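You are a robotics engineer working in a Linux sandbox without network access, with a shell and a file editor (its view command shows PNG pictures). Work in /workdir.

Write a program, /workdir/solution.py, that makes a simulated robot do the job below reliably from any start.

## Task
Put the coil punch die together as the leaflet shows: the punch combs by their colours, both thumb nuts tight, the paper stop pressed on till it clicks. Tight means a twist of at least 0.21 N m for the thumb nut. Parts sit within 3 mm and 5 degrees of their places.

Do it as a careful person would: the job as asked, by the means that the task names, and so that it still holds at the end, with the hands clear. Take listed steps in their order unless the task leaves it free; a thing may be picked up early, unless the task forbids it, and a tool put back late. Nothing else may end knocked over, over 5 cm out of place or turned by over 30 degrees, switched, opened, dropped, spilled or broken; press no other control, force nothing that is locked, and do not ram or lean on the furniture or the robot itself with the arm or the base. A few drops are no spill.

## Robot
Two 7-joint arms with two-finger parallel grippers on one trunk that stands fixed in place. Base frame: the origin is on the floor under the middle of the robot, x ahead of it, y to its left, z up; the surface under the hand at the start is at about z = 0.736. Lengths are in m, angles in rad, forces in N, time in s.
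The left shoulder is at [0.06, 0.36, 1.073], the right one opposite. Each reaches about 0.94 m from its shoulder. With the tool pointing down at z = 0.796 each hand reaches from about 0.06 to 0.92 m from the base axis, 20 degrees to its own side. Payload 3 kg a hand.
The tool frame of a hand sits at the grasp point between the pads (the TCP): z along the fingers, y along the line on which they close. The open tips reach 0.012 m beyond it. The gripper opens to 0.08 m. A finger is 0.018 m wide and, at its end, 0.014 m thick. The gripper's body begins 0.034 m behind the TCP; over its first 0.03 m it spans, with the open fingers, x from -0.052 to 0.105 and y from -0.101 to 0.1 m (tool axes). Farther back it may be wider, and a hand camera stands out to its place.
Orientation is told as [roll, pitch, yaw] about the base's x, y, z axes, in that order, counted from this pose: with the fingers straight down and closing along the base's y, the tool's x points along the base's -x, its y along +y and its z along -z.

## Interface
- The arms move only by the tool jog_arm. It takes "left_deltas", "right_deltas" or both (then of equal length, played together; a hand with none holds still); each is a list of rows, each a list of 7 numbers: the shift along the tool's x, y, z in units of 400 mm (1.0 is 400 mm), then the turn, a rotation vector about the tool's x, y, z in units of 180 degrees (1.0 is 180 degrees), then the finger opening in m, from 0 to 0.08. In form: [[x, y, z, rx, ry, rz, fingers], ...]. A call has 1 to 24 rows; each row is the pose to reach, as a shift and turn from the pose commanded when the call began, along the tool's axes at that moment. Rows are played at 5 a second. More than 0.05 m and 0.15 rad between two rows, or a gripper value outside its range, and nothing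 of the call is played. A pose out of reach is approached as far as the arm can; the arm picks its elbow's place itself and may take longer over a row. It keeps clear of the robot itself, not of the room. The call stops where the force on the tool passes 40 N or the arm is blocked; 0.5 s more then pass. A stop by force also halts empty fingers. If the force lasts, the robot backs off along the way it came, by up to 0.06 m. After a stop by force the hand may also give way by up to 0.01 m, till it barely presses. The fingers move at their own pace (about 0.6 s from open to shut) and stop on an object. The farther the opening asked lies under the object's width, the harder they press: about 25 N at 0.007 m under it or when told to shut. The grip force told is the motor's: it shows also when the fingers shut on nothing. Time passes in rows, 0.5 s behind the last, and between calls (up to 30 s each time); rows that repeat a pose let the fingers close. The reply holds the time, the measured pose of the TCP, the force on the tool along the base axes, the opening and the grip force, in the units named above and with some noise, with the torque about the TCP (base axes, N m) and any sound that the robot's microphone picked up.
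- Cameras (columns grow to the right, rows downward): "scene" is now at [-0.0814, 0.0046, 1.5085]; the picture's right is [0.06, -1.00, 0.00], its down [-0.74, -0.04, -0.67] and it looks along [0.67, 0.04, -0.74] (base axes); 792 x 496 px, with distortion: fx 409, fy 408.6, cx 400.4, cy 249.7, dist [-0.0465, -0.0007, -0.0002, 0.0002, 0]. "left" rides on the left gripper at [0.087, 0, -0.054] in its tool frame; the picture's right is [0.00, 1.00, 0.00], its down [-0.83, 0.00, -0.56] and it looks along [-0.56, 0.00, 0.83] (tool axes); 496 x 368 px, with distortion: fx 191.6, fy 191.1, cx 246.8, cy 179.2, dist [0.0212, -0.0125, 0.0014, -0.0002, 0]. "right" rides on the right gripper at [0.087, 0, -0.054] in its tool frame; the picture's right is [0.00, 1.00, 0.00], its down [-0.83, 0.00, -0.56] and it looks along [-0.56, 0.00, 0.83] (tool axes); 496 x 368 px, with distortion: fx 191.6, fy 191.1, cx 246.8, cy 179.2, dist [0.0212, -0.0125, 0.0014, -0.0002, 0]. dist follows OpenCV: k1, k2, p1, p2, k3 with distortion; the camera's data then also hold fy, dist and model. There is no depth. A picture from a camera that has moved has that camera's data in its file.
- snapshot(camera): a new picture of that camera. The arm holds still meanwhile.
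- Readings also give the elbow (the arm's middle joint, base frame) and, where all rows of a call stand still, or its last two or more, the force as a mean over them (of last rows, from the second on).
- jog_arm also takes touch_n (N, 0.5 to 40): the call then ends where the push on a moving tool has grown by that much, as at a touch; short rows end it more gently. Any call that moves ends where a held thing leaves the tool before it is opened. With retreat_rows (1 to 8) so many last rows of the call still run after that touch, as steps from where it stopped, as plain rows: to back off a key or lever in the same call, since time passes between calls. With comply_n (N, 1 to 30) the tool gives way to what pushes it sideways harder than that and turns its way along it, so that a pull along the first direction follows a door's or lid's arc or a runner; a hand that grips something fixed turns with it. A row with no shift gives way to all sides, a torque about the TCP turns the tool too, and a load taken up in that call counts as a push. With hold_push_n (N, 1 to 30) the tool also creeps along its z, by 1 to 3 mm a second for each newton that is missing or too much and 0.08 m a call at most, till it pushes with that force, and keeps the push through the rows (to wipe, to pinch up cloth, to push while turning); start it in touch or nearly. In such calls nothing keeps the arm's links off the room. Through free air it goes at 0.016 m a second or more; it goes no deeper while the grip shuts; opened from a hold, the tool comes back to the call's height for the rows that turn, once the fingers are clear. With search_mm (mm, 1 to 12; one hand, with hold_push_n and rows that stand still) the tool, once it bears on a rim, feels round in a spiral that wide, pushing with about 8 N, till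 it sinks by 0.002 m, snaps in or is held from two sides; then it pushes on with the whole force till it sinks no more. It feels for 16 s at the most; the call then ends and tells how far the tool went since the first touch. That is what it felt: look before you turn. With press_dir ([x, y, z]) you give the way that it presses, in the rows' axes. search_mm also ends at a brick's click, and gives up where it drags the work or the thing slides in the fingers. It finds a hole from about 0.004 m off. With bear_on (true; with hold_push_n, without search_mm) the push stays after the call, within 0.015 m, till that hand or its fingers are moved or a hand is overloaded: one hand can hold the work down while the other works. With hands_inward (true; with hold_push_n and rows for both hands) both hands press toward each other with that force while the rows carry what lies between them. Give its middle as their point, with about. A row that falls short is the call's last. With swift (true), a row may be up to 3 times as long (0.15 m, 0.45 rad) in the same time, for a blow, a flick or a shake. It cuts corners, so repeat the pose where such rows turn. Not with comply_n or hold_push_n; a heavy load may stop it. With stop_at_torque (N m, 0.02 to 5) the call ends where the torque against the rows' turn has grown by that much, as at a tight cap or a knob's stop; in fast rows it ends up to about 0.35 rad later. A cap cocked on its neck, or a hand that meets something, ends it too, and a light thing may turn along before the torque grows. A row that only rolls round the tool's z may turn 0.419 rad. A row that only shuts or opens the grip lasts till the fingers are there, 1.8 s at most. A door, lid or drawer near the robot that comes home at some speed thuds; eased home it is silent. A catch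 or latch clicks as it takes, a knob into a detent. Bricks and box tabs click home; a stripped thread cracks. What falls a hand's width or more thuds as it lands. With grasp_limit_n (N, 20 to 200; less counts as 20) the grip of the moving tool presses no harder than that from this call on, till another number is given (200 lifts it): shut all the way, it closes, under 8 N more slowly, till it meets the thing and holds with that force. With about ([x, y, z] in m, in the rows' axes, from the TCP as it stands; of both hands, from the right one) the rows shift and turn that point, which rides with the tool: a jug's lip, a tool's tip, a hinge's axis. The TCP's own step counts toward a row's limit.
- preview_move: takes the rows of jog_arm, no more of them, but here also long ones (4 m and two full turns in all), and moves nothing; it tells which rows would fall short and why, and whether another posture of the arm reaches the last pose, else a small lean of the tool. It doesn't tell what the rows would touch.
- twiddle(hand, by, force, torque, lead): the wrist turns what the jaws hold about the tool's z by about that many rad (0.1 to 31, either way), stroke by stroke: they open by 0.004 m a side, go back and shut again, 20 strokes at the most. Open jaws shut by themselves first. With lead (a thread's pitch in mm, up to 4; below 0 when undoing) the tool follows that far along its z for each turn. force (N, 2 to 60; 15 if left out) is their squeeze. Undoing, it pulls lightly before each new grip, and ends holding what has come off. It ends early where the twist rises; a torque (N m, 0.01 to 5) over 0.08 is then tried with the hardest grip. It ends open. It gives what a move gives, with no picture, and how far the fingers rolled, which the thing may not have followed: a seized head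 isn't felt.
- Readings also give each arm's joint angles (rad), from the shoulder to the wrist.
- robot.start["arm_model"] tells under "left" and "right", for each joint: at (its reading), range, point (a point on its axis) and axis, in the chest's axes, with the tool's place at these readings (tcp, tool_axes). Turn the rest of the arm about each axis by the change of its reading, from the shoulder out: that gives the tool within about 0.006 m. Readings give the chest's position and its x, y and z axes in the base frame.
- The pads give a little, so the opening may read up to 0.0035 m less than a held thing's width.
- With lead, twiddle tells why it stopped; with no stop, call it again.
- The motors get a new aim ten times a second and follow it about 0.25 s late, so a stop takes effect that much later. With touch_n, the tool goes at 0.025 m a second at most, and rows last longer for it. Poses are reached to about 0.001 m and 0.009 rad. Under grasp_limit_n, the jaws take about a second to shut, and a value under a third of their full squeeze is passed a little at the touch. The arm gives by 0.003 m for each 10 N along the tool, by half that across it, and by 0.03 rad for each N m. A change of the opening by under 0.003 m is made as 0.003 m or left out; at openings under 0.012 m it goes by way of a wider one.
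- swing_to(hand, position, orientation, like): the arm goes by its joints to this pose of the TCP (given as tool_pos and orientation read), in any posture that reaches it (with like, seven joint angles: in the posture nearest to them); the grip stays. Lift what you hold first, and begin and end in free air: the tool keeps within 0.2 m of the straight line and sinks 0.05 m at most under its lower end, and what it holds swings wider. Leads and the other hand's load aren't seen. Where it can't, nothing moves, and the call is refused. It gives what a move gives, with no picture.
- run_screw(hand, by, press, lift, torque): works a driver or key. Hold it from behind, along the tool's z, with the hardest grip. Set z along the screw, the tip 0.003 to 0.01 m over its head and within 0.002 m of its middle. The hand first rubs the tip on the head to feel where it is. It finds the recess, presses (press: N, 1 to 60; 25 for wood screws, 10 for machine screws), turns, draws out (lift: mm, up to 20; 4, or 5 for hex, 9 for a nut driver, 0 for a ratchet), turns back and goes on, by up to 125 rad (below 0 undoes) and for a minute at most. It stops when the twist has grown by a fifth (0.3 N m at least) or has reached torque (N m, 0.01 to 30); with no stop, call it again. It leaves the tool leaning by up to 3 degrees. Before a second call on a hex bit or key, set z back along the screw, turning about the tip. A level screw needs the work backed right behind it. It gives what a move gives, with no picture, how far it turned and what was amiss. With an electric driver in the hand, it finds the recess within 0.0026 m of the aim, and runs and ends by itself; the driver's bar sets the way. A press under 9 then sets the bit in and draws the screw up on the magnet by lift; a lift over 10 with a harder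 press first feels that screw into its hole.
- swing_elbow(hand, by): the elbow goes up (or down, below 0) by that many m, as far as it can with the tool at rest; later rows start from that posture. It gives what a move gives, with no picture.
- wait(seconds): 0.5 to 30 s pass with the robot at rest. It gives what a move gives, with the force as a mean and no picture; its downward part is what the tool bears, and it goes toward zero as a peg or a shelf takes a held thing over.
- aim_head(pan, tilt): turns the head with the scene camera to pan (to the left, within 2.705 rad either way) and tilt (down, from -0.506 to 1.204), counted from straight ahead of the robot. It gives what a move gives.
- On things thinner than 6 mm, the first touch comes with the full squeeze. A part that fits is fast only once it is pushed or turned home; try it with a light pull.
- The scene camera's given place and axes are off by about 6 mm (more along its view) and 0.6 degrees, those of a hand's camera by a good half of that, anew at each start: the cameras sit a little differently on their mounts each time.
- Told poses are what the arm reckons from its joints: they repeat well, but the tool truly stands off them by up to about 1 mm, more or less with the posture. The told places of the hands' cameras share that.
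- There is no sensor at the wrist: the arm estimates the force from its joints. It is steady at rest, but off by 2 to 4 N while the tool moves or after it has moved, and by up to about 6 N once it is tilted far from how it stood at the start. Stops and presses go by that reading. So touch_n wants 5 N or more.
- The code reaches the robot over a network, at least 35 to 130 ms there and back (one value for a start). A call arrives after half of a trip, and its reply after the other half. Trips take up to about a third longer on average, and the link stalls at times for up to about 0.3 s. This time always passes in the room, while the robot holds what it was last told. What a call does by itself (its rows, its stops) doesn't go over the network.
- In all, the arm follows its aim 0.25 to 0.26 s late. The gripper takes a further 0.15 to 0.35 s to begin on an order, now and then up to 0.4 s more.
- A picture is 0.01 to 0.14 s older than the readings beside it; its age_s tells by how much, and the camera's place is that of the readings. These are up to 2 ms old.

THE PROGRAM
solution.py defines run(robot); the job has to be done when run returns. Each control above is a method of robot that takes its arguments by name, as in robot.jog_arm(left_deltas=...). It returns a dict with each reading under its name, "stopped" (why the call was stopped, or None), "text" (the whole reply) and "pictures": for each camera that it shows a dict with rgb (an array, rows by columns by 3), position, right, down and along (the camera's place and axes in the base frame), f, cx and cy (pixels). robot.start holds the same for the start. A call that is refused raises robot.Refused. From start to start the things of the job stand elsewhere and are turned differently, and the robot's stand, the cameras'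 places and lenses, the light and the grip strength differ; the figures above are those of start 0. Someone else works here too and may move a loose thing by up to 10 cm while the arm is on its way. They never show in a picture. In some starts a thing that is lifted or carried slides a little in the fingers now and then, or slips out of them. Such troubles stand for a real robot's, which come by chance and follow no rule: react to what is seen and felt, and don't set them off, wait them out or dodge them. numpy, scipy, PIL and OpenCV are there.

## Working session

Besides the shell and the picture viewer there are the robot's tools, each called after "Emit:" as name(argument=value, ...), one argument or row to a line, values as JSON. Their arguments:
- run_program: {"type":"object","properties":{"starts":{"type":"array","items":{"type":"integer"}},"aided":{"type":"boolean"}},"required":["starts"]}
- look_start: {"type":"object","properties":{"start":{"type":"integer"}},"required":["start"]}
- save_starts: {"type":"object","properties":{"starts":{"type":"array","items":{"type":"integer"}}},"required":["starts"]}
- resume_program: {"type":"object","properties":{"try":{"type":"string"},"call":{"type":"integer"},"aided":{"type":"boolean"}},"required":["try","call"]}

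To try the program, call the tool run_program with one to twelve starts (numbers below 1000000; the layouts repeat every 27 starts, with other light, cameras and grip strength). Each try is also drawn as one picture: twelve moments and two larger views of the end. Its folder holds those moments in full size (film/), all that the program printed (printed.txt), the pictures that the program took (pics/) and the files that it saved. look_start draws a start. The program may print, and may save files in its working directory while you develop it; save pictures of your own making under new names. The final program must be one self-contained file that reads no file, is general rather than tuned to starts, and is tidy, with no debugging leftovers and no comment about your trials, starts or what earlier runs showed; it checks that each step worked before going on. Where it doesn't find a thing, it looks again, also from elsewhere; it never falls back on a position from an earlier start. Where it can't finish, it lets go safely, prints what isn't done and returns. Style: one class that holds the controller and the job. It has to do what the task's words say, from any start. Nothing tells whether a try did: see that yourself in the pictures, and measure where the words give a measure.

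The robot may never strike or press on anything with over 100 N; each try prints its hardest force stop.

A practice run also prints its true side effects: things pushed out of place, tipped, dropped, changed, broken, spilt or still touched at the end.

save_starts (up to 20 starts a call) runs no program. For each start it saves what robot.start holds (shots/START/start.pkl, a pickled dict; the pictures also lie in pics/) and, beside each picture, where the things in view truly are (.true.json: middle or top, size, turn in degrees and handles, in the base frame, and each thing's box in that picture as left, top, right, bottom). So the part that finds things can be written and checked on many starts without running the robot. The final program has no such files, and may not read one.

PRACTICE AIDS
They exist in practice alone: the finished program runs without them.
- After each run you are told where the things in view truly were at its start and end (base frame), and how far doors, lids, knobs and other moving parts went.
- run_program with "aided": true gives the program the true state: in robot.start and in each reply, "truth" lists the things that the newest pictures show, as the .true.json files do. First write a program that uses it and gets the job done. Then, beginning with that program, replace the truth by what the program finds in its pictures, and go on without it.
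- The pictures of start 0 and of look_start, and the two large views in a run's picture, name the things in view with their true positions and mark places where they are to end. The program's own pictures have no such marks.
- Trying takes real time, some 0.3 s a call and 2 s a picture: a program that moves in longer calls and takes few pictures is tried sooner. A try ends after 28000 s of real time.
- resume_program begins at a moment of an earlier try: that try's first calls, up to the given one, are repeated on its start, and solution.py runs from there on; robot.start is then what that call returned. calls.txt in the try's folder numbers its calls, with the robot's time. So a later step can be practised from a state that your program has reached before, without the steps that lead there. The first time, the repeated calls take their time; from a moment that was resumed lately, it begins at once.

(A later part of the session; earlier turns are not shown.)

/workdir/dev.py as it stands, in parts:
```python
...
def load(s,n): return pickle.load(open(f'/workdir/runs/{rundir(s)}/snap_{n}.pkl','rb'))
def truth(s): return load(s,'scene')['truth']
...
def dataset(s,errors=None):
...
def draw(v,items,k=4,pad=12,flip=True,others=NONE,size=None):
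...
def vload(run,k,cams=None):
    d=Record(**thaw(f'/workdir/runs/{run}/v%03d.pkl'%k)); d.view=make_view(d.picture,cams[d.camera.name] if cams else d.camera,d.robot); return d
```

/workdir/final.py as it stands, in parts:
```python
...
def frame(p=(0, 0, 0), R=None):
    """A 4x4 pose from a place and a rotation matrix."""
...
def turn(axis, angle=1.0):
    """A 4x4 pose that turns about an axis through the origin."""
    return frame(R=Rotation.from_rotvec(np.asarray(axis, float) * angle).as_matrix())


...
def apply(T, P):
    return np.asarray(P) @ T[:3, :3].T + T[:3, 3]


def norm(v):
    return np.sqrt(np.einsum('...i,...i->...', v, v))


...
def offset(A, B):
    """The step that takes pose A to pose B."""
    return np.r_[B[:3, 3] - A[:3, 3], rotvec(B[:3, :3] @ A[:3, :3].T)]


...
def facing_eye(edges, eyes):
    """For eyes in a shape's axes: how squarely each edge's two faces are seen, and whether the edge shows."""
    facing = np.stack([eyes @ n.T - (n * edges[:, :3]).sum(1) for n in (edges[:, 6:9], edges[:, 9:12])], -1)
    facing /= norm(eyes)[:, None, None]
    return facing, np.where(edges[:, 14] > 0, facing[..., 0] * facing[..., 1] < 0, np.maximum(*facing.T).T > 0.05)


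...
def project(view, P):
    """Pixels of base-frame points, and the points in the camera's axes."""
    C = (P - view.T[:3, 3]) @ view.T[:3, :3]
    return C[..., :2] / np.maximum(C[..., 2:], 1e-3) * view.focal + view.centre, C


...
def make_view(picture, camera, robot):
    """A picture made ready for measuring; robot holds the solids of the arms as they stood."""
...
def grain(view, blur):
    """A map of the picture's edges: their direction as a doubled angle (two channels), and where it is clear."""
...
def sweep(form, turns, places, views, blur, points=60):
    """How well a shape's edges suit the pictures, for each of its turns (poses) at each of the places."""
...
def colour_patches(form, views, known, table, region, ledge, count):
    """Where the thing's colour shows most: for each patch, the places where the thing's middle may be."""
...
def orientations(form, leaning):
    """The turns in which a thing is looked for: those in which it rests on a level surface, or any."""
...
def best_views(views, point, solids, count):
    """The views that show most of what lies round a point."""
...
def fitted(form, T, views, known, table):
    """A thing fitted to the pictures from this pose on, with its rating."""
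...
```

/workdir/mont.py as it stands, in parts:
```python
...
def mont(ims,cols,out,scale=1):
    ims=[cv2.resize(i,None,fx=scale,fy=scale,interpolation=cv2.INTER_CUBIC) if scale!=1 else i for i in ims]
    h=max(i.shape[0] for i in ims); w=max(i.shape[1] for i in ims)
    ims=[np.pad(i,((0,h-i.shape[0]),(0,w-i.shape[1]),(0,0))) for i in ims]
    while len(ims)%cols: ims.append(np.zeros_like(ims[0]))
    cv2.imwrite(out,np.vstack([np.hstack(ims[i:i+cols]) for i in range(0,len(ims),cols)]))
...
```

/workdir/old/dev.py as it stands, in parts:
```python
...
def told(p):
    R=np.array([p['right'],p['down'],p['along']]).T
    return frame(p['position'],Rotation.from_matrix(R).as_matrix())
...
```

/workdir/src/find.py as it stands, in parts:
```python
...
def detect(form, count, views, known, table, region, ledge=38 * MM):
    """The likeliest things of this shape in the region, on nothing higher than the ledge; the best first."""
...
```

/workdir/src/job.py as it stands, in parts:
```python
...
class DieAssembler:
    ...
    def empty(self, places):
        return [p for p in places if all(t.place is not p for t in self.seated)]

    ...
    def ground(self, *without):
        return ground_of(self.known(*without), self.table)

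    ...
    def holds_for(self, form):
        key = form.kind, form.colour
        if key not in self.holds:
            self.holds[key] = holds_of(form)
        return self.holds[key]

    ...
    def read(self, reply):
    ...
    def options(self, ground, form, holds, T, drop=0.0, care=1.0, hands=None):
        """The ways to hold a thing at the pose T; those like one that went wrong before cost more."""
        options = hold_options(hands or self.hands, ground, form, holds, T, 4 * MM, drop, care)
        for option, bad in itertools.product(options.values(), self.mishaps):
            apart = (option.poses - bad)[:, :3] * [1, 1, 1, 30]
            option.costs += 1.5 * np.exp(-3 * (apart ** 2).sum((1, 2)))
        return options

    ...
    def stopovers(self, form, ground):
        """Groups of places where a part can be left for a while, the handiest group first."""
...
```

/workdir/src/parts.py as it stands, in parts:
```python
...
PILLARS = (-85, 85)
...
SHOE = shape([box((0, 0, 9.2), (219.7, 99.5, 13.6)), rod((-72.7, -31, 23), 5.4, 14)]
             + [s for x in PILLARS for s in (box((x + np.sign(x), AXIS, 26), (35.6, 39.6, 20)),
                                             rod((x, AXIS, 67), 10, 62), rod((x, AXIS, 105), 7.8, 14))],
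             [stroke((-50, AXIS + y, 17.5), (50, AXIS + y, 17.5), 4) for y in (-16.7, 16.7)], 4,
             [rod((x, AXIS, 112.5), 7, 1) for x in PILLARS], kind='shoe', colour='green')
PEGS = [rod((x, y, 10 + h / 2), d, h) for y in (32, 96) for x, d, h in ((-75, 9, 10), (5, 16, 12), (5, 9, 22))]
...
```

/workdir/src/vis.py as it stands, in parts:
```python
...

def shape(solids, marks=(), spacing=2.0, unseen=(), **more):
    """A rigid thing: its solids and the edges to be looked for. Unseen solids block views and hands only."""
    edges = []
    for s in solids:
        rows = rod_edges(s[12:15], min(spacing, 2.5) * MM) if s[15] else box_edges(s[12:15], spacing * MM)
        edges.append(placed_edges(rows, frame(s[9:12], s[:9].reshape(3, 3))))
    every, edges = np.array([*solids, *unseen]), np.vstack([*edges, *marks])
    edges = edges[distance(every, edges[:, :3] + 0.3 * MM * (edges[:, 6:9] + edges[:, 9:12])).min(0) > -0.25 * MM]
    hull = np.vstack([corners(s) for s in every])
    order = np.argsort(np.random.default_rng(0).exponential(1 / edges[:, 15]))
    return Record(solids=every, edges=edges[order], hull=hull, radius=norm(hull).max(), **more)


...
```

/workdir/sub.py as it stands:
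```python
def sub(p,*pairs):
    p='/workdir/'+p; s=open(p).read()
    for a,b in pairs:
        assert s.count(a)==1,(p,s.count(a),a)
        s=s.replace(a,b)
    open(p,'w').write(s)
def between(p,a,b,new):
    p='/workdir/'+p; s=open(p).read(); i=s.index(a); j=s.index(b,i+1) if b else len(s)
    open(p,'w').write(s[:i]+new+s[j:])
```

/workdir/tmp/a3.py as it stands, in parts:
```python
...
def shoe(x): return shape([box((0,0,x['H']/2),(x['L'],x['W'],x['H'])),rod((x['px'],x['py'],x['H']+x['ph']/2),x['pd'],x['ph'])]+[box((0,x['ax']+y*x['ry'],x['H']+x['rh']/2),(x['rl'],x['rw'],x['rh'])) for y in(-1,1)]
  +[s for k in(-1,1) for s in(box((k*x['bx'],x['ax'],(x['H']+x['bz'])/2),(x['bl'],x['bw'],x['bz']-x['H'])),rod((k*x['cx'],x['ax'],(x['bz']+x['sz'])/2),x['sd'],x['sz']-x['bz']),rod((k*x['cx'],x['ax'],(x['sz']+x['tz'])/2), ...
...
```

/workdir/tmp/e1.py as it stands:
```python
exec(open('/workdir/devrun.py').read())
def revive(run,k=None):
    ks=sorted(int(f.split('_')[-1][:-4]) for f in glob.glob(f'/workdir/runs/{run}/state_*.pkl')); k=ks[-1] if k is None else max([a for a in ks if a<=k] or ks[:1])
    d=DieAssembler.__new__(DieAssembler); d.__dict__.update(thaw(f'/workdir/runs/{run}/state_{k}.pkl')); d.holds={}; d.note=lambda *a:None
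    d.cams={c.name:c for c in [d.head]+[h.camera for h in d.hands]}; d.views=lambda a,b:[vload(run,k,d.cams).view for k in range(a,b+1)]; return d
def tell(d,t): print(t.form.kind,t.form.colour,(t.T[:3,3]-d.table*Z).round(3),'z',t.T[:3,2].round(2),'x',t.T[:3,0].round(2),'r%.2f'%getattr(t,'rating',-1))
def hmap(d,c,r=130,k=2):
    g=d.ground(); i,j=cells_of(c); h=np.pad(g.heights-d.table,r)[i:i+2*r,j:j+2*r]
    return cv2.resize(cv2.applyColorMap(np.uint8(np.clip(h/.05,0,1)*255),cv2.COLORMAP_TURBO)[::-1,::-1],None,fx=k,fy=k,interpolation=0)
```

View /workdir/tmp/m.png

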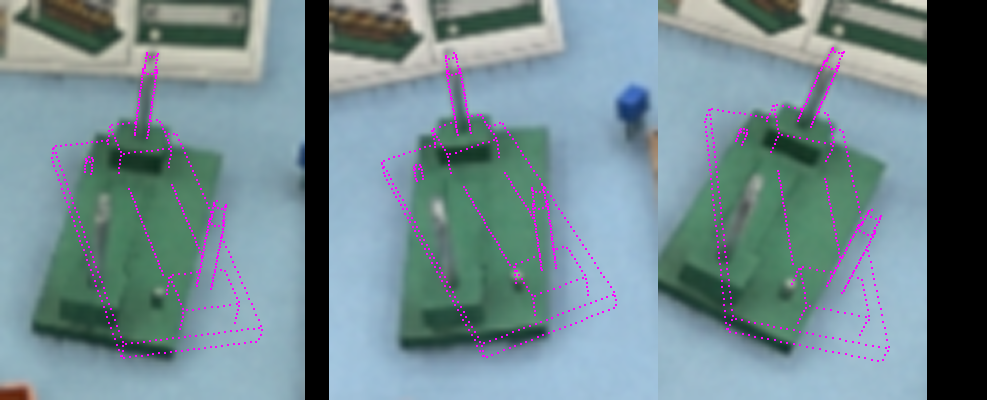

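```bash
cd /workdir && export OMP_NUM_THREADS=1 && cat > tmp/ed.py <<'E'
import sys; sys.path.insert(0,'/workdir')
from sub import *
between('src/find.py',"    'leaflet': (16, 70","SWEEP =","""    'leaflet': (16, 70, 200, 135, 135), 'shoe': (6, 40, 130, 9, 9), 'plate': (4, 14, 115, 5, 30),
    'pan': (4, 10, 75, 8, 30), 'comb': (3, 5, 7, 7, 36), 'ring': (3, 9, 7, 2, 13), 'sleeve': (3, 7, 7, 9, 15),
    'nut': (3, 9, 8, 5, 16), 'stop': (3, 7, 10, 9, 19)}
""")
E
python tmp/ed.py; cat > tmp/q1.py <<'E'
exec(open('/workdir/tmp/e1.py').read())
out=[]
for f in sorted(glob.glob('/workdir/runs/02[024]*/v001.pkl')):
    r=f.split('/')[-2]; v=vload(r,1).view; v.T=v.told
    out.append('%s:%.2f'%(r[9:],detect(SHOE,1,[v],[],TABLE_GUESS,WORKSPACE)[0].rating))
for s in range(27):
    v=make_view(load(s,'scene')['pictures']['scene'],Record(name='scene',error=np.eye(4)),NONE)
    out.append('%s:%.2f'%(s,detect(SHOE,1,[v],[],TABLE_GUESS,WORKSPACE)[0].rating))
print(*out)
E
python tmp/q1.py; ./lg 024_start29 | awk '$1>=355 && $1<=385 || $1>=640 && $1<=730 || $1>=880' | cut -c1-150 | grep -v ' down '
```

```text
0:0.17 20:0.46 25:0.39 3:0.56 28:0.57 31:0.59 32:0.54 35:0.48 36:0.57 37:0.41 29:0.61 33:0.21 38:0.62 44:0.56 55:0.44 63:0.52 0:0.17 1:0.52 2:0.61 3:0.57 4:0.52 5:0.57 6:0.29 7:0.50 8:0.59 9:0.49 10:0.51 11:0.49 12:0.49 13:0.62 14:0.42 15:0.24 16:0.60 17:0.53 18:0.49 19:0.53 20:0.46 21:0.49 22:0.54 23:0.58 24:0.63 25:0.38 26:0.28
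 356 575 91 load v64 [-0.3 -0.1 -0.2] [0. -1.3 -0.] r0.60 0.25 0.33 0.60 0.78
 361 583 94 PLAN comb red left > seat c3.2/3.2 w24 lean -0>90 drop 11
 369 599 94 pick v65 [-0.3 0. 0.3] [0.1 0.6 0.1] 0.65 122.00
 378 609 94 load v67 [-0.6 0. -0.5] [-0. -0.4 -0.] r0.58 0.13 -0.05 0.58 0.05
 379 611 95 <swing_to> stopped (left hand): the held thing left the tool (M)
 380 612 95 SETBACK the part has slipped out of the jaws
 381 613 95 HUNT comb [0.598 -0.09 0.869]
 646 1016 143 found comb blue v110-112 [0.84 0.035 0.014] 0.58
 646 1016 143 found comb blue v110-112 [0.84 0.035 0.014] 0.58
 647 1019 145 PLAN comb blue left > seat c5.0/5.0 w24 lean 20>-70 drop 11
 655 1035 145 pick v113 [0.5 0.7 0.2] [-1.5 0.3 -0.] 0.73 117.75
 664 1048 146 load v115 [-0.2 -0. -0.3] [0.1 0.8 -0.1] r0.55 0.11 0.13 0.55 0.47
 665 1050 146 <jog_arm>  the held thing left the tool (M)
 666 1052 146 SETBACK the part has slipped out of the jaws
 667 1053 146 HUNT comb [0.832 0.029 0.847]
 682 1072 147 found comb blue v116-119 [0.838 0.037 0.014] 0.69
 694 1087 147 found comb blue v120-122 [0.838 0.037 0.014] 0.65
 695 1088 156 PLAN comb blue left > spot [0.59 -0.09] z0 c5.0/10.2 w41 lean -28>-10 drop 0
 698 1100 157 pick v123 [-0.1 0.2 0.] [0.6 -0.9 0.1] 0.54 137.00
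 707 1113 157 load v125 [0.2 0.2 0.1] [0.2 -0.8 -0.1] r0.61 0.17 0.06 0.61 0.52
 712 1120 157 load v126 [4.4 0. 6.] [0.1 30.8 -0.1] r0.45 -0.19 0.20 0.36 0.45
 712 1120 157 SETBACK the part cannot be put there as it is held
 882 1358 172 seat v156 [0.1 0.6 0.5] [-0.2 0.3 0.] r0.84
 883 1359 177 PLAN nut steel right > seat c0.7/0.7 w28 lean -1>0 drop 0
 889 1374 177 pick v157 [-0. -0.1 0.2] [0.2 -0.5 -0.1] 0.81 84.25
 898 1385 178 load v159 [0.3 0.3 -0.5] [0. 1. 0.] r0.74 0.21 0.24 0.74 0.75
 899 1387 178 <swing_to> stopped (right hand): the held thing left the tool (M)
 900 1388 178 SETBACK the part has slipped out of the jaws
 901 1389 178 HUNT nut [0.694 -0.048 0.836]
 916 1409 180 found nut steel v160-163 [0.565 0.02 0.009] 0.66 [0.836 0.025 0.024] 0.21
 927 1424 181 found nut steel v164-166 [0.565 0.019 0.01] 0.63
 927 1424 181 found nut steel v164-166 [0.565 0.019 0.01] 0.64
 928 1426 186 PLAN nut steel right > seat c0.9/0.9 w28 lean 20>20 drop 0
 931 1434 186 pick v167 [-0.5 0. 0.3] [-0.3 0.8 -0.] 0.76 78.50
 940 1445 186 load v169 [0.7 0.4 -0.5] [0. 0.8 0.] r0.79 0.17 0.18 0.79 0.82
 944 1450 186 load v170 [0.1 0.1 -0.] [0. 0.3 0.] r0.62 -0.17 0.05 0.62 0.32
 944 1450 186 die v170 [-0.1 -0. 0.] [0. -0. 0.1] r0.57 319.50
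 961 1535 187 <twiddle> fingers rolled: 14.992 / strokes: 6
 963 1598 187 <twiddle> fingers rolled: 14.992 / strokes: 6
 965 1647 187 <twiddle> fingers rolled: 7.976 / strokes: 5 / stopped: the twist at the wrist rose to the torque asked for
 974 1662 187 seat v171 [-0.3 0.3 0.6] [0.2 0.3 0.] r0.67
 975 1663 213 PLAN stop white right > spot [0.59 -0.09] z0 c0.6/1.6 w20 lean 2>0 drop 0
 982 1700 213 pick v172 [0.4 -0. -0.2] [-0.6 1.6 -0.1] 0.67 94.25
 991 1711 213 load v174 [0.8 0.3 -0.5] [0. 0.3 0.1] r0.60 0.10 0.12 0.60 0.64
 995 1715 214 load v175 [-0.2 0. -0.5] [0. 0.2 -0.] r0.60 0.23 0.11 0.60 0.31
1000 1723 239 PLAN stop white right > spot [0.59 -0.09] z0 c0.6/1.6 w20 lean 0>0 drop 0
1005 1752 239 pick v176 [-0.7 1.3 1.2] [-2.4 4. -0.6] 0.41 95.00
1014 1763 239 load v178 [-0.5 0.4 -0.8] [0. 2.1 0.1] r0.59 0.00 0.01 0.59 0.60
1018 1766 240 load v179 [0.2 0.1 0.] [0. 0.1 -0.] r0.62 0.06 0.06 0.62 0.63
1023 1774 265 PLAN stop white right > spot [0.59 -0.09] z0 c0.6/1.6 w20 lean 0>0 drop 0
1028 1804 265 pick v180 [0.1 0.2 1.6] [-2.2 3.6 0.9] 0.42 95.00
1037 1815 266 load v182 [-0.8 0.2 -0.4] [0. 2.3 0.] r0.60 0.10 0.08 0.60 0.60
1041 1818 266 load v183 [-0.4 0.2 -0.4] [0. -0.4 0.] r0.62 0.23 0.24 0.62 0.62
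1046 1826 291 PLAN stop white right > spot [0.59 -0.09] z0 c0.6/1.6 w20 lean -0>0 drop 0
1050 1855 291 pick v184 [0.5 -0.5 1.5] [-2.6 3.7 0.6] 0.43 95.00
1059 1865 292 load v186 [-1. 0.2 -0.8] [-0. 1.9 0.] r0.61 0.08 0.09 0.61 0.61
1063 1869 292 load v187 [-0.3 0.4 0.1] [0. -0.1 0.1] r0.61 0.09 0.05 0.61 0.34
1068 1877 318 PLAN stop white right > spot [0.59 -0.09] z0 c0.6/1.6 w20 lean -0>0 drop 0
1072 1906 318 pick v188 [-0.4 -0.3 0.5] [-0.8 1.3 2.2] 0.19 95.00
1072 1906 318 SETBACK the part is not where it was
1073 1907 343 PLAN stop white right > spot [0.59 -0.09] z1 c1.6/1.6 w20 lean 48>-40 drop 0
1077 1936 343 pick v189 [-0.7 -0.7 0.1] [0.7 -0.9 1.1] 0.30 66.00
1077 1936 343 SETBACK the part is not where it was
1078 1937 369 PLAN stop white left > spot [0.59 -0.09] z0 c0.6/1.6 w20 lean 0>0 drop 0
1087 1977 369 pick v190 [-0.7 1.3 0.5] [-0.5 0.4 1.5] 0.14 83.00
1087 1977 369 SETBACK the part is not where it was
1088 1978 395 PLAN stop white right > spot [0.59 -0.09] z0 c1.0/2.0 w20 lean -21>-20 drop 0
1095 2016 395 pick v191 [-0.1 0.1 -0.1] [-0.3 0.3 -0.5] 0.14 92.00
1095 2016 395 SETBACK the part is not where it was
1096 2017 420 PLAN stop white left > spot [0.59 -0.09] z0 c1.0/2.0 w20 lean 21>20 drop 0
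1103 2054 421 pick v192 [-0.6 0.8 0.] [0.5 -0.5 1.7] 0.22 83.00
1103 2054 421 SETBACK the part is not where it was
1104 2055 446 PLAN stop white left > spot [0.59 -0.09] z0 c1.2/2.2 w20 lean -19>-20 drop 0
1108 2084 446 pick v193 [-1.2 1.2 0.4] [1.9 -2.1 3.7] 0.28 81.25
1108 2084 446 SETBACK the part is not where it was
1109 2086 471 PLAN stop white right > spot [0.59 -0.09] z0 c1.1/2.1 w20 lean 22>20 drop 0
1116 2122 471 pick v194 [-0.8 1.1 0.] [-0.4 0.8 -4.] 0.40 95.00
1125 2133 471 load v196 [-1. 0.4 -1.3] [0. 0.6 -0.1] r0.48 -0.02 0.03 0.48 0.24
1129 2137 471 load v197 [-0.1 -0.1 -0.1] [0. -0.3 -0.1] r0.57 0.09 0.28 0.57 0.49
1134 2145 498 PLAN stop white right > spot [0.59 -0.09] z0 c0.7/1.7 w20 lean -0>0 drop 0
1138 2175 498 pick v198 [-1.3 -0.8 1.4] [-0.6 -0.4 0.5] 0.62 95.00
1147 2186 498 load v200 [-0. 0. 0.1] [0. 1.1 0.] r0.48 0.07 0.10 0.48 0.51
1151 2189 498 load v201 [0.1 0.2 -0.1] [0. 0.3 0.1] r0.54 0.06 0.02 0.54 0.42
1156 2198 524 PLAN stop white right > spot [0.59 -0.09] z0 c0.7/1.7 w20 lean -0>0 drop 0
1161 2228 524 pick v202 [0.4 0.6 -0.4] [0.3 0.9 0.7] 0.27 95.00
1161 2228 524 SETBACK the part is not where it was
1163 2232 525 END ['thumb nut', 'paper stop']
```

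```bash
cd /workdir && export OMP_NUM_THREADS=1 && cat > jaws <<'E'
#!/usr/bin/env python
# usage: jaws cols run:k,k ... ; crops round the fingers -> tmp/m.png
exec(open('/workdir/tmp/e1.py').read())
ims=[]
for a in sys.argv[2:]:
    run,ks=a.split(':')
    for k in map(int,ks.split(',')):
        v=vload(run,k).view; c=project(v,apply(v.told@inv(LENS),[0,0,0]))[0].astype(int)
        im=cv2.resize(pic(v)[c[1]-80:c[1]+50,c[0]-65:c[0]+65][::-1,::-1],None,fx=2,fy=2,interpolation=cv2.INTER_CUBIC); cv2.putText(im,run[9:]+':%d'%k,(2,14),0,.5,(0,255,255)); ims.append(im)
mont(ims,int(sys.argv[1]),'/workdir/tmp/m.png')
E
chmod +x jaws; ./jaws 4 024_start29:66,67,114,115,125,126,158,159; cat > tmp/q1.py <<'E'
exec(open('/workdir/tmp/e1.py').read())
d=revive('024_start29',975); t=[t for t in d.loose if t.form is NUT][0]; tell(d,t); g=d.ground(t); H=d.holds_for(NUT)
def leans(o): return {k:sorted({int(round(np.degrees(np.arctan2(-T[0,2],-T[2,2])))) for T in H.poses[np.isfinite(v.costs)]}) for k,v in o.items()}
for care in(1,.2): print('src',leans(d.options(g,NUT,H,t.T,care=care)))
p=d.empty(STEPS[-2])[0]; print('seat',leans(d.options(g,NUT,H,d.shoe.T@p.T,p.drop)))
for s in next(d.stopovers(NUT,g))[:4]: print(s.T[:3,3],s.T[:3,2],leans(d.options(g,NUT,H,s.T,s.drop)))
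E
python tmp/q1.py
```

```text
nut steel [0.565 0.019 0.01 ] z [ 0.02  0.   -1.  ] x [0.99 0.1  0.02] r0.64
src {'left': [-180, -170, -160, -150, -140, -130, 150, 160, 170], 'right': [-180, -170, -160, -150, -140, -130, 150, 160, 170]}
src {'left': [-180, -170, -160, -150, -140, -130, 150, 160, 170], 'right': [-180, -170, -160, -150, -140, -130, 150, 160, 170]}
seat {'left': [-90, -80, -70, -60, -50, -40, -30, -20, -10, 0, 10, 20, 30, 40, 50, 60, 70, 80, 90], 'right': []}
[ 0.59  -0.095  0.746] [0. 0. 1.] {'left': [-30, -20, -10, 0, 10, 20, 30, 40, 50], 'right': [-30, -20, -10, 0, 10, 20, 30, 40, 50]}
[ 0.59  -0.095  0.751] [ 0. -1.  0.] {'left': [-120, -110, -100, -90, -80, -70, -60, 80, 90, 100, 110, 120, 130, 140], 'right': [-120, -110, -100, -90, -80, -70, -60, 60, 70, 80, 90, 100, 110, 120, 130, 140]}
[ 0.59  -0.095  0.751] [ 0.707 -0.707  0.   ] {'left': [-120, -110, -100, -90, -80, -70, 70, 80, 90, 100, 110, 120, 130, 140], 'right': [-120, -110, -100, -90, -80, -70, -60, -50, 60, 70, 80, 90, 100, 110, 120, 130, 140]}
[ 0.59  -0.095  0.751] [ 1. -0.  0.] {'left': [-120, -110, -100, -90, -80, -70, -60, 60, 70, 80, 90, 100, 110, 120, 130, 140], 'right': [-120, -110, -100, -90, -80, -70, -60, -50, 60, 70, 80, 90, 100, 110, 120, 130, 140]}
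```

View /workdir/tmp/m.png

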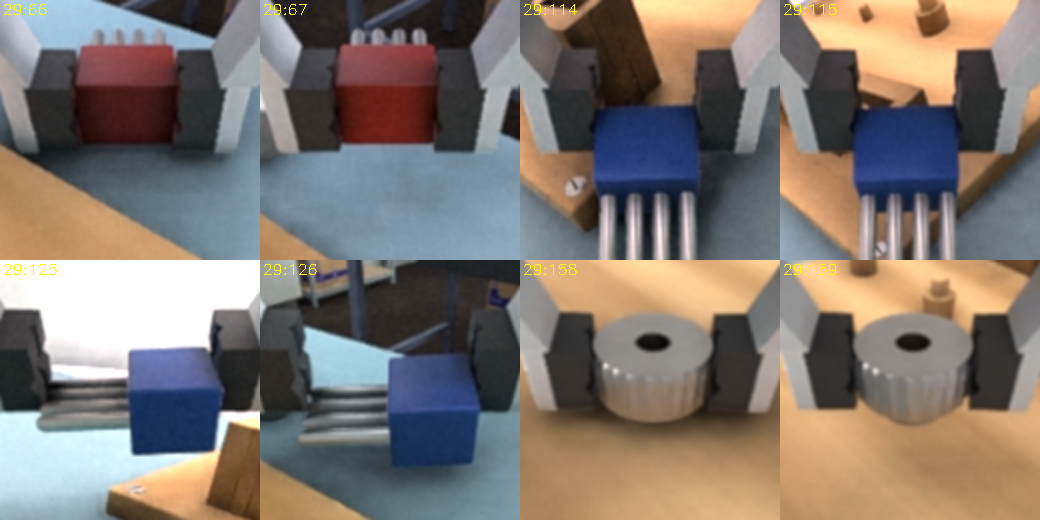

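```bash
cd /workdir && export OMP_NUM_THREADS=1 && cat > tmp/q1.py <<'E'
exec(open('/workdir/tmp/e1.py').read())
ims=[]
for s in (0,6,15,26):
    v=make_view(load(s,'scene')['pictures']['scene'],Record(name='scene',error=np.eye(4)),NONE); tr=[t for t in truth(s) if t['name']=='die shoe'][0]; print(s,tr['centre'],tr['yaw'])
    P=next(colour_patches(SHOE,[v],[],TABLE_GUESS,WORKSPACE,.038,3)); turns=orientations(SHOE,False)@frame(-SHOE.solids[0,9:12]); print(len(P),len(turns),P[0],P.mean(0))
    S=sweep(SHOE,turns,P,[v],2,100)
    for _ in range(3):
        i,j=np.unravel_index(S.argmax(),S.shape); t=fitted(SHOE,frame(P[i])@turns[j],[v],[],TABLE_GUESS)
        print(i,P[i],round(np.degrees(np.arctan2(turns[j,1,0],turns[j,0,0]))),S[i,j].round(3),'->',t.T[:3,3],round(np.degrees(np.arctan2(t.T[1,0],t.T[0,0]))),round(t.rating,2))
        if _==0: ims.append(draw(v,[(SHOE,t.T)],size=300))
        alike = norm((turns[:, :3, :3] - turns[j, :3, :3]).reshape(-1, 9)) < min(0.02 / SHOE.radius, 0.55)
        S[np.ix_(norm(P - P[i]) < .015, alike)] = -1
mont(ims,4,'/workdir/tmp/m.png')
E
python tmp/q1.py
```

```text
0 [0.639, -0.027, 0.792] -2.0
678 130 [ 0.702 -0.022  0.745] [ 0.674 -0.018  0.745]
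148 [ 0.636 -0.022  0.745] -160 0.15 -> [ 0.648 -0.027  0.736] -161 0.16
97 [ 0.654 -0.022  0.745] -162 0.141 -> [ 0.651 -0.027  0.736] -160 0.17
457 [0.654 0.026 0.745] 167 0.141 -> [0.652 0.025 0.736] 164 0.17
6 [0.779, -0.048, 0.805] -9.0
681 130 [ 0.882 -0.064  0.745] [ 0.855 -0.058  0.745]
70 [ 0.816 -0.064  0.745] -165 0.254 -> [ 0.82  -0.061  0.736] -168 0.19
87 [ 0.834 -0.07   0.745] -165 0.222 -> [ 0.826 -0.068  0.736] -164 0.21
77 [ 0.798 -0.064  0.745] -165 0.219 -> [ 0.795 -0.064  0.736] -165 0.21
15 [0.678, 0.155, 0.787] 6.0
681 130 [0.726 0.17  0.745] [0.698 0.168 0.745]
82 [0.666 0.152 0.745] -151 0.246 -> [0.675 0.155 0.736] -150 0.24
65 [0.648 0.152 0.745] -151 0.224 -> [0.666 0.153 0.736] -150 0.24
55 [0.684 0.158 0.745] -148 0.216 -> [0.677 0.155 0.736] -150 0.24
26 [0.644, -0.005, 0.799] -157.0
679 130 [0.672 0.014 0.745] [0.66  0.007 0.745]
15 [0.654 0.002 0.745] -157 0.184 -> [0.656 0.    0.736] -155 0.28
599 [ 0.558 -0.046  0.745] -154 0.166 -> [ 0.545 -0.051  0.736] -153 0.06
213 [ 0.6   -0.028  0.745] -68 0.161 -> [ 0.589 -0.033  0.736] -66 0.06
```

View /workdir/tmp/m.png

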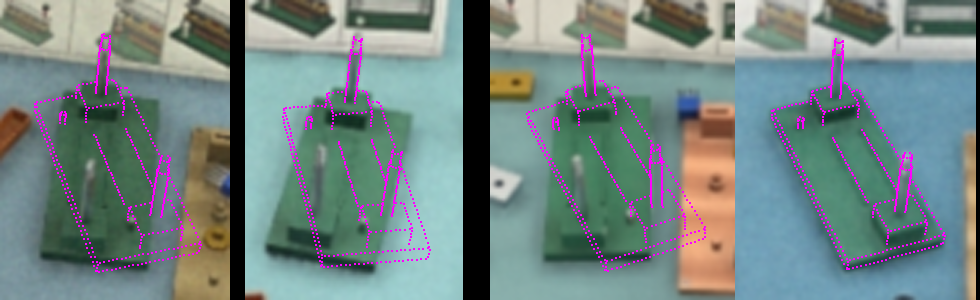

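```bash
cd /workdir && export OMP_NUM_THREADS=1 && cat > tmp/q1.py <<'E'
exec(open('/workdir/tmp/e1.py').read())
ims=[]
for s in (0,6,15):
    v=make_view(load(s,'scene')['pictures']['scene'],Record(name='scene',error=np.eye(4)),NONE); tr=[t for t in truth(s) if t['name']=='die shoe'][0]; print(s,tr['centre'],tr['yaw'])
    P=next(colour_patches(SHOE,[v],[],TABLE_GUESS,WORKSPACE,.038,3)); turns=np.array([turn(Z,np.radians(tr['yaw']))])@frame(-SHOE.solids[0,9:12])
    S=sweep(SHOE,turns,P,[v],2,100); i=S.argmax(); T=frame(P[i])@turns[0]; t=fitted(SHOE,T,[v],[],TABLE_GUESS); print(P[i],S.max(),t.T[:3,3],t.rating)
    f=Record(**vars(SHOE)); sh=facing_eye(f.edges,apply(inv(T),v.T[:3,3])[None])[1][0]; f.edges=f.edges[sh][:100]
    ims.append(draw(v,[(f,T)],size=300))
    g=grain(v,2); c=project(v,T[:3,3])[0].astype(int); ims.append(cv2.resize(np.uint8(np.clip(norm(g[...,:2])*300,0,255))[c[1]-60:c[1]+40,c[0]-40:c[0]+40,None].repeat(3,2),None,fx=3,fy=3))
mont(ims,6,'/workdir/tmp/m.png')
E
python tmp/q1.py
```

```text
0 [0.639, -0.027, 0.792] -2.0
[ 0.642 -0.016  0.745] 0.122207925 [ 0.643 -0.018  0.737] 0.4755324873155193
6 [0.779, -0.048, 0.805] -9.0
[ 0.816 -0.052  0.745] 0.14748715 [ 0.813 -0.052  0.736] 0.3931593953010729
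15 [0.678, 0.155, 0.787] 6.0
[0.672 0.164 0.745] 0.12818079 [0.674 0.165 0.735] 0.5351278805201208
```

View /workdir/tmp/m.png

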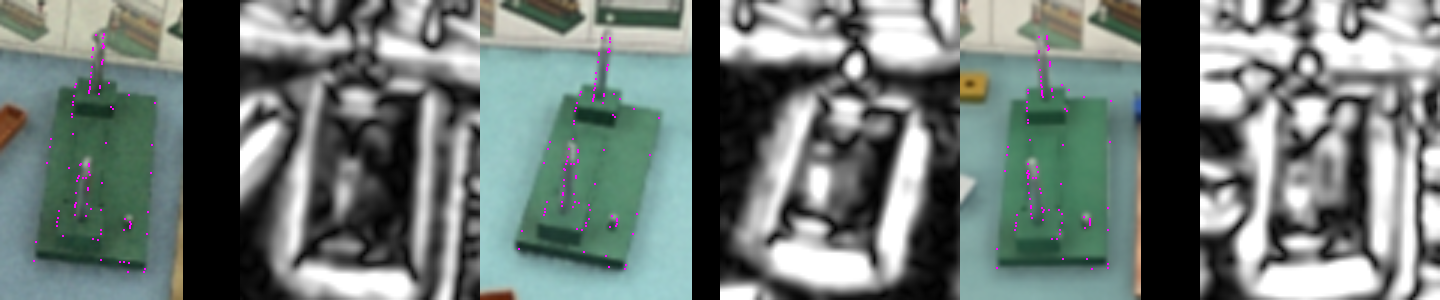

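```bash
cd /workdir && export OMP_NUM_THREADS=1 && cat > tmp/ed.py <<'E'
import sys; sys.path.insert(0,'/workdir')
from sub import *
sub('src/vis.py',('''def shape(solids, marks=(), spacing=2.0, unseen=(), **more):
    """A rigid thing: its solids and the edges to be looked for. Unseen solids block views and hands only."""
''','''def shape(solids, marks=(), spacing=2.0, unseen=(), stress=1, **more):
    """A rigid thing: its solids and the edges to be looked for, those of the first solid with the given stress.

    Unseen solids block views and hands only.
    """
'''),("""    every, edges = np.array([*solids""","""    edges[0][:, 15] *= stress
    every, edges = np.array([*solids"""))
sub('src/parts.py',("for x in PILLARS], kind='shoe'","for x in PILLARS], stress=12, kind='shoe'"))
E
python tmp/ed.py; cat > tmp/q1.py <<'E'
exec(open('/workdir/tmp/e1.py').read())
out=[]
def test(wide,views,tr):
    for v in views+[wide]: v.T=v.told; v.camera.error=np.eye(4)
    shoe=detect(SHOE,1,[wide],[],TABLE_GUESS,WORKSPACE)[0]; point=shoe.T[:3,3]
    turns = np.array([frame(-point) @ shoe.T @ turn(Z, a) for a in (0, np.pi)])
    shifts = 4 * MM * np.array(list(itertools.product(range(-11, 12), range(-11, 12), range(-4, 5))))
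    S = sweep(SHOE, turns, point + shifts, views, 2.5, 100); i, j = np.unravel_index(S.argmax(), S.shape)
    T=frame(point+shifts[i])@turns[j]; e=offset(frame(np.array(tr['centre'])-.0565*Z)@turn(Z,np.radians(tr['yaw'])),T)
    return '%.2f %.2f/%.2f %dmm%+d%s'%(shoe.rating,S[:,j].max(),S[:,1-j].max(),norm(e[:3])*1000,np.degrees(e[5]),' EDGE%s'%shifts[i] if (np.abs(shifts[i])>[.039,.039,.015]).any() else '')
for f in sorted(glob.glob('/workdir/runs/02[024]*/v001.pkl')):
    r=f.split('/')[-2]; D=[vload(r,k) for k in range(1,8)]
    out.append('%s: %s'%(r[9:],test(D[0].view,[x.view for x in D[1:]],[t for t in D[0].truth if t['name']=='die shoe'][0])))
for s in range(27):
    V=dataset(s)[0]; w=V.pop('scene'); tr=[t for t in truth(s) if t['name']=='die shoe'][0]
    out.append('%s: %s'%(s,test(w,best_views(list(V.values()),np.array(tr['centre']),NONE,6),tr)))
print(*out,sep=' | ')
E
python tmp/q1.py
```

```text
0: 0.51 0.40/0.35 7mm+0 | 20: 0.46 0.40/0.33 5mm+0 | 25: 0.36 0.42/0.42 3mm-179 | 3: 0.56 0.45/0.41 4mm+0 | 28: 0.57 0.39/0.34 7mm+0 | 31: 0.59 0.52/0.46 5mm+0 | 32: 0.54 0.38/0.35 4mm+0 | 35: 0.48 0.37/0.35 7mm+0 | 36: 0.57 0.44/0.36 4mm+0 | 37: 0.41 0.47/0.44 4mm+0 | 29: 0.61 0.49/0.41 4mm+0 | 33: 0.51 0.49/0.39 4mm-1 | 38: 0.62 0.46/0.37 4mm+0 | 44: 0.56 0.40/0.36 9mm+0 | 55: 0.44 0.35/0.31 4mm+0 | 63: 0.52 0.43/0.37 4mm+0 | 0: 0.48 0.37/0.33 5mm+0 | 1: 0.52 0.45/0.39 7mm+0 | 2: 0.61 0.48/0.44 1mm+0 | 3: 0.57 0.43/0.37 4mm+0 | 4: 0.52 0.48/0.39 2mm-1 | 5: 0.57 0.41/0.36 5mm+0 | 6: 0.40 0.44/0.39 6mm+0 | 7: 0.50 0.46/0.35 3mm+0 | 8: 0.59 0.46/0.37 4mm+0 | 9: 0.50 0.30/0.26 8mm+0 | 10: 0.51 0.31/0.27 5mm+0 | 11: 0.49 0.35/0.29 1mm+0 | 12: 0.50 0.34/0.33 1mm+0 | 13: 0.62 0.50/0.40 3mm+0 | 14: 0.42 0.35/0.29 3mm+1 | 15: 0.54 0.37/0.32 2mm+0 | 16: 0.60 0.42/0.35 4mm+0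 | 17: 0.53 0.44/0.42 8mm-179 | 18: 0.49 0.45/0.40 5mm+0 | 19: 0.53 0.47/0.41 7mm-1 | 20: 0.46 0.39/0.30 2mm+0 | 21: 0.49 0.56/0.47 2mm+0 | 22: 0.54 0.44/0.38 4mm+1 | 23: 0.58 0.50/0.42 3mm+0 | 24: 0.63 0.49/0.41 3mm+0 | 25: 0.38 0.47/0.41 5mm+0 | 26: 0.29 0.42/0.35 6mm+1
```

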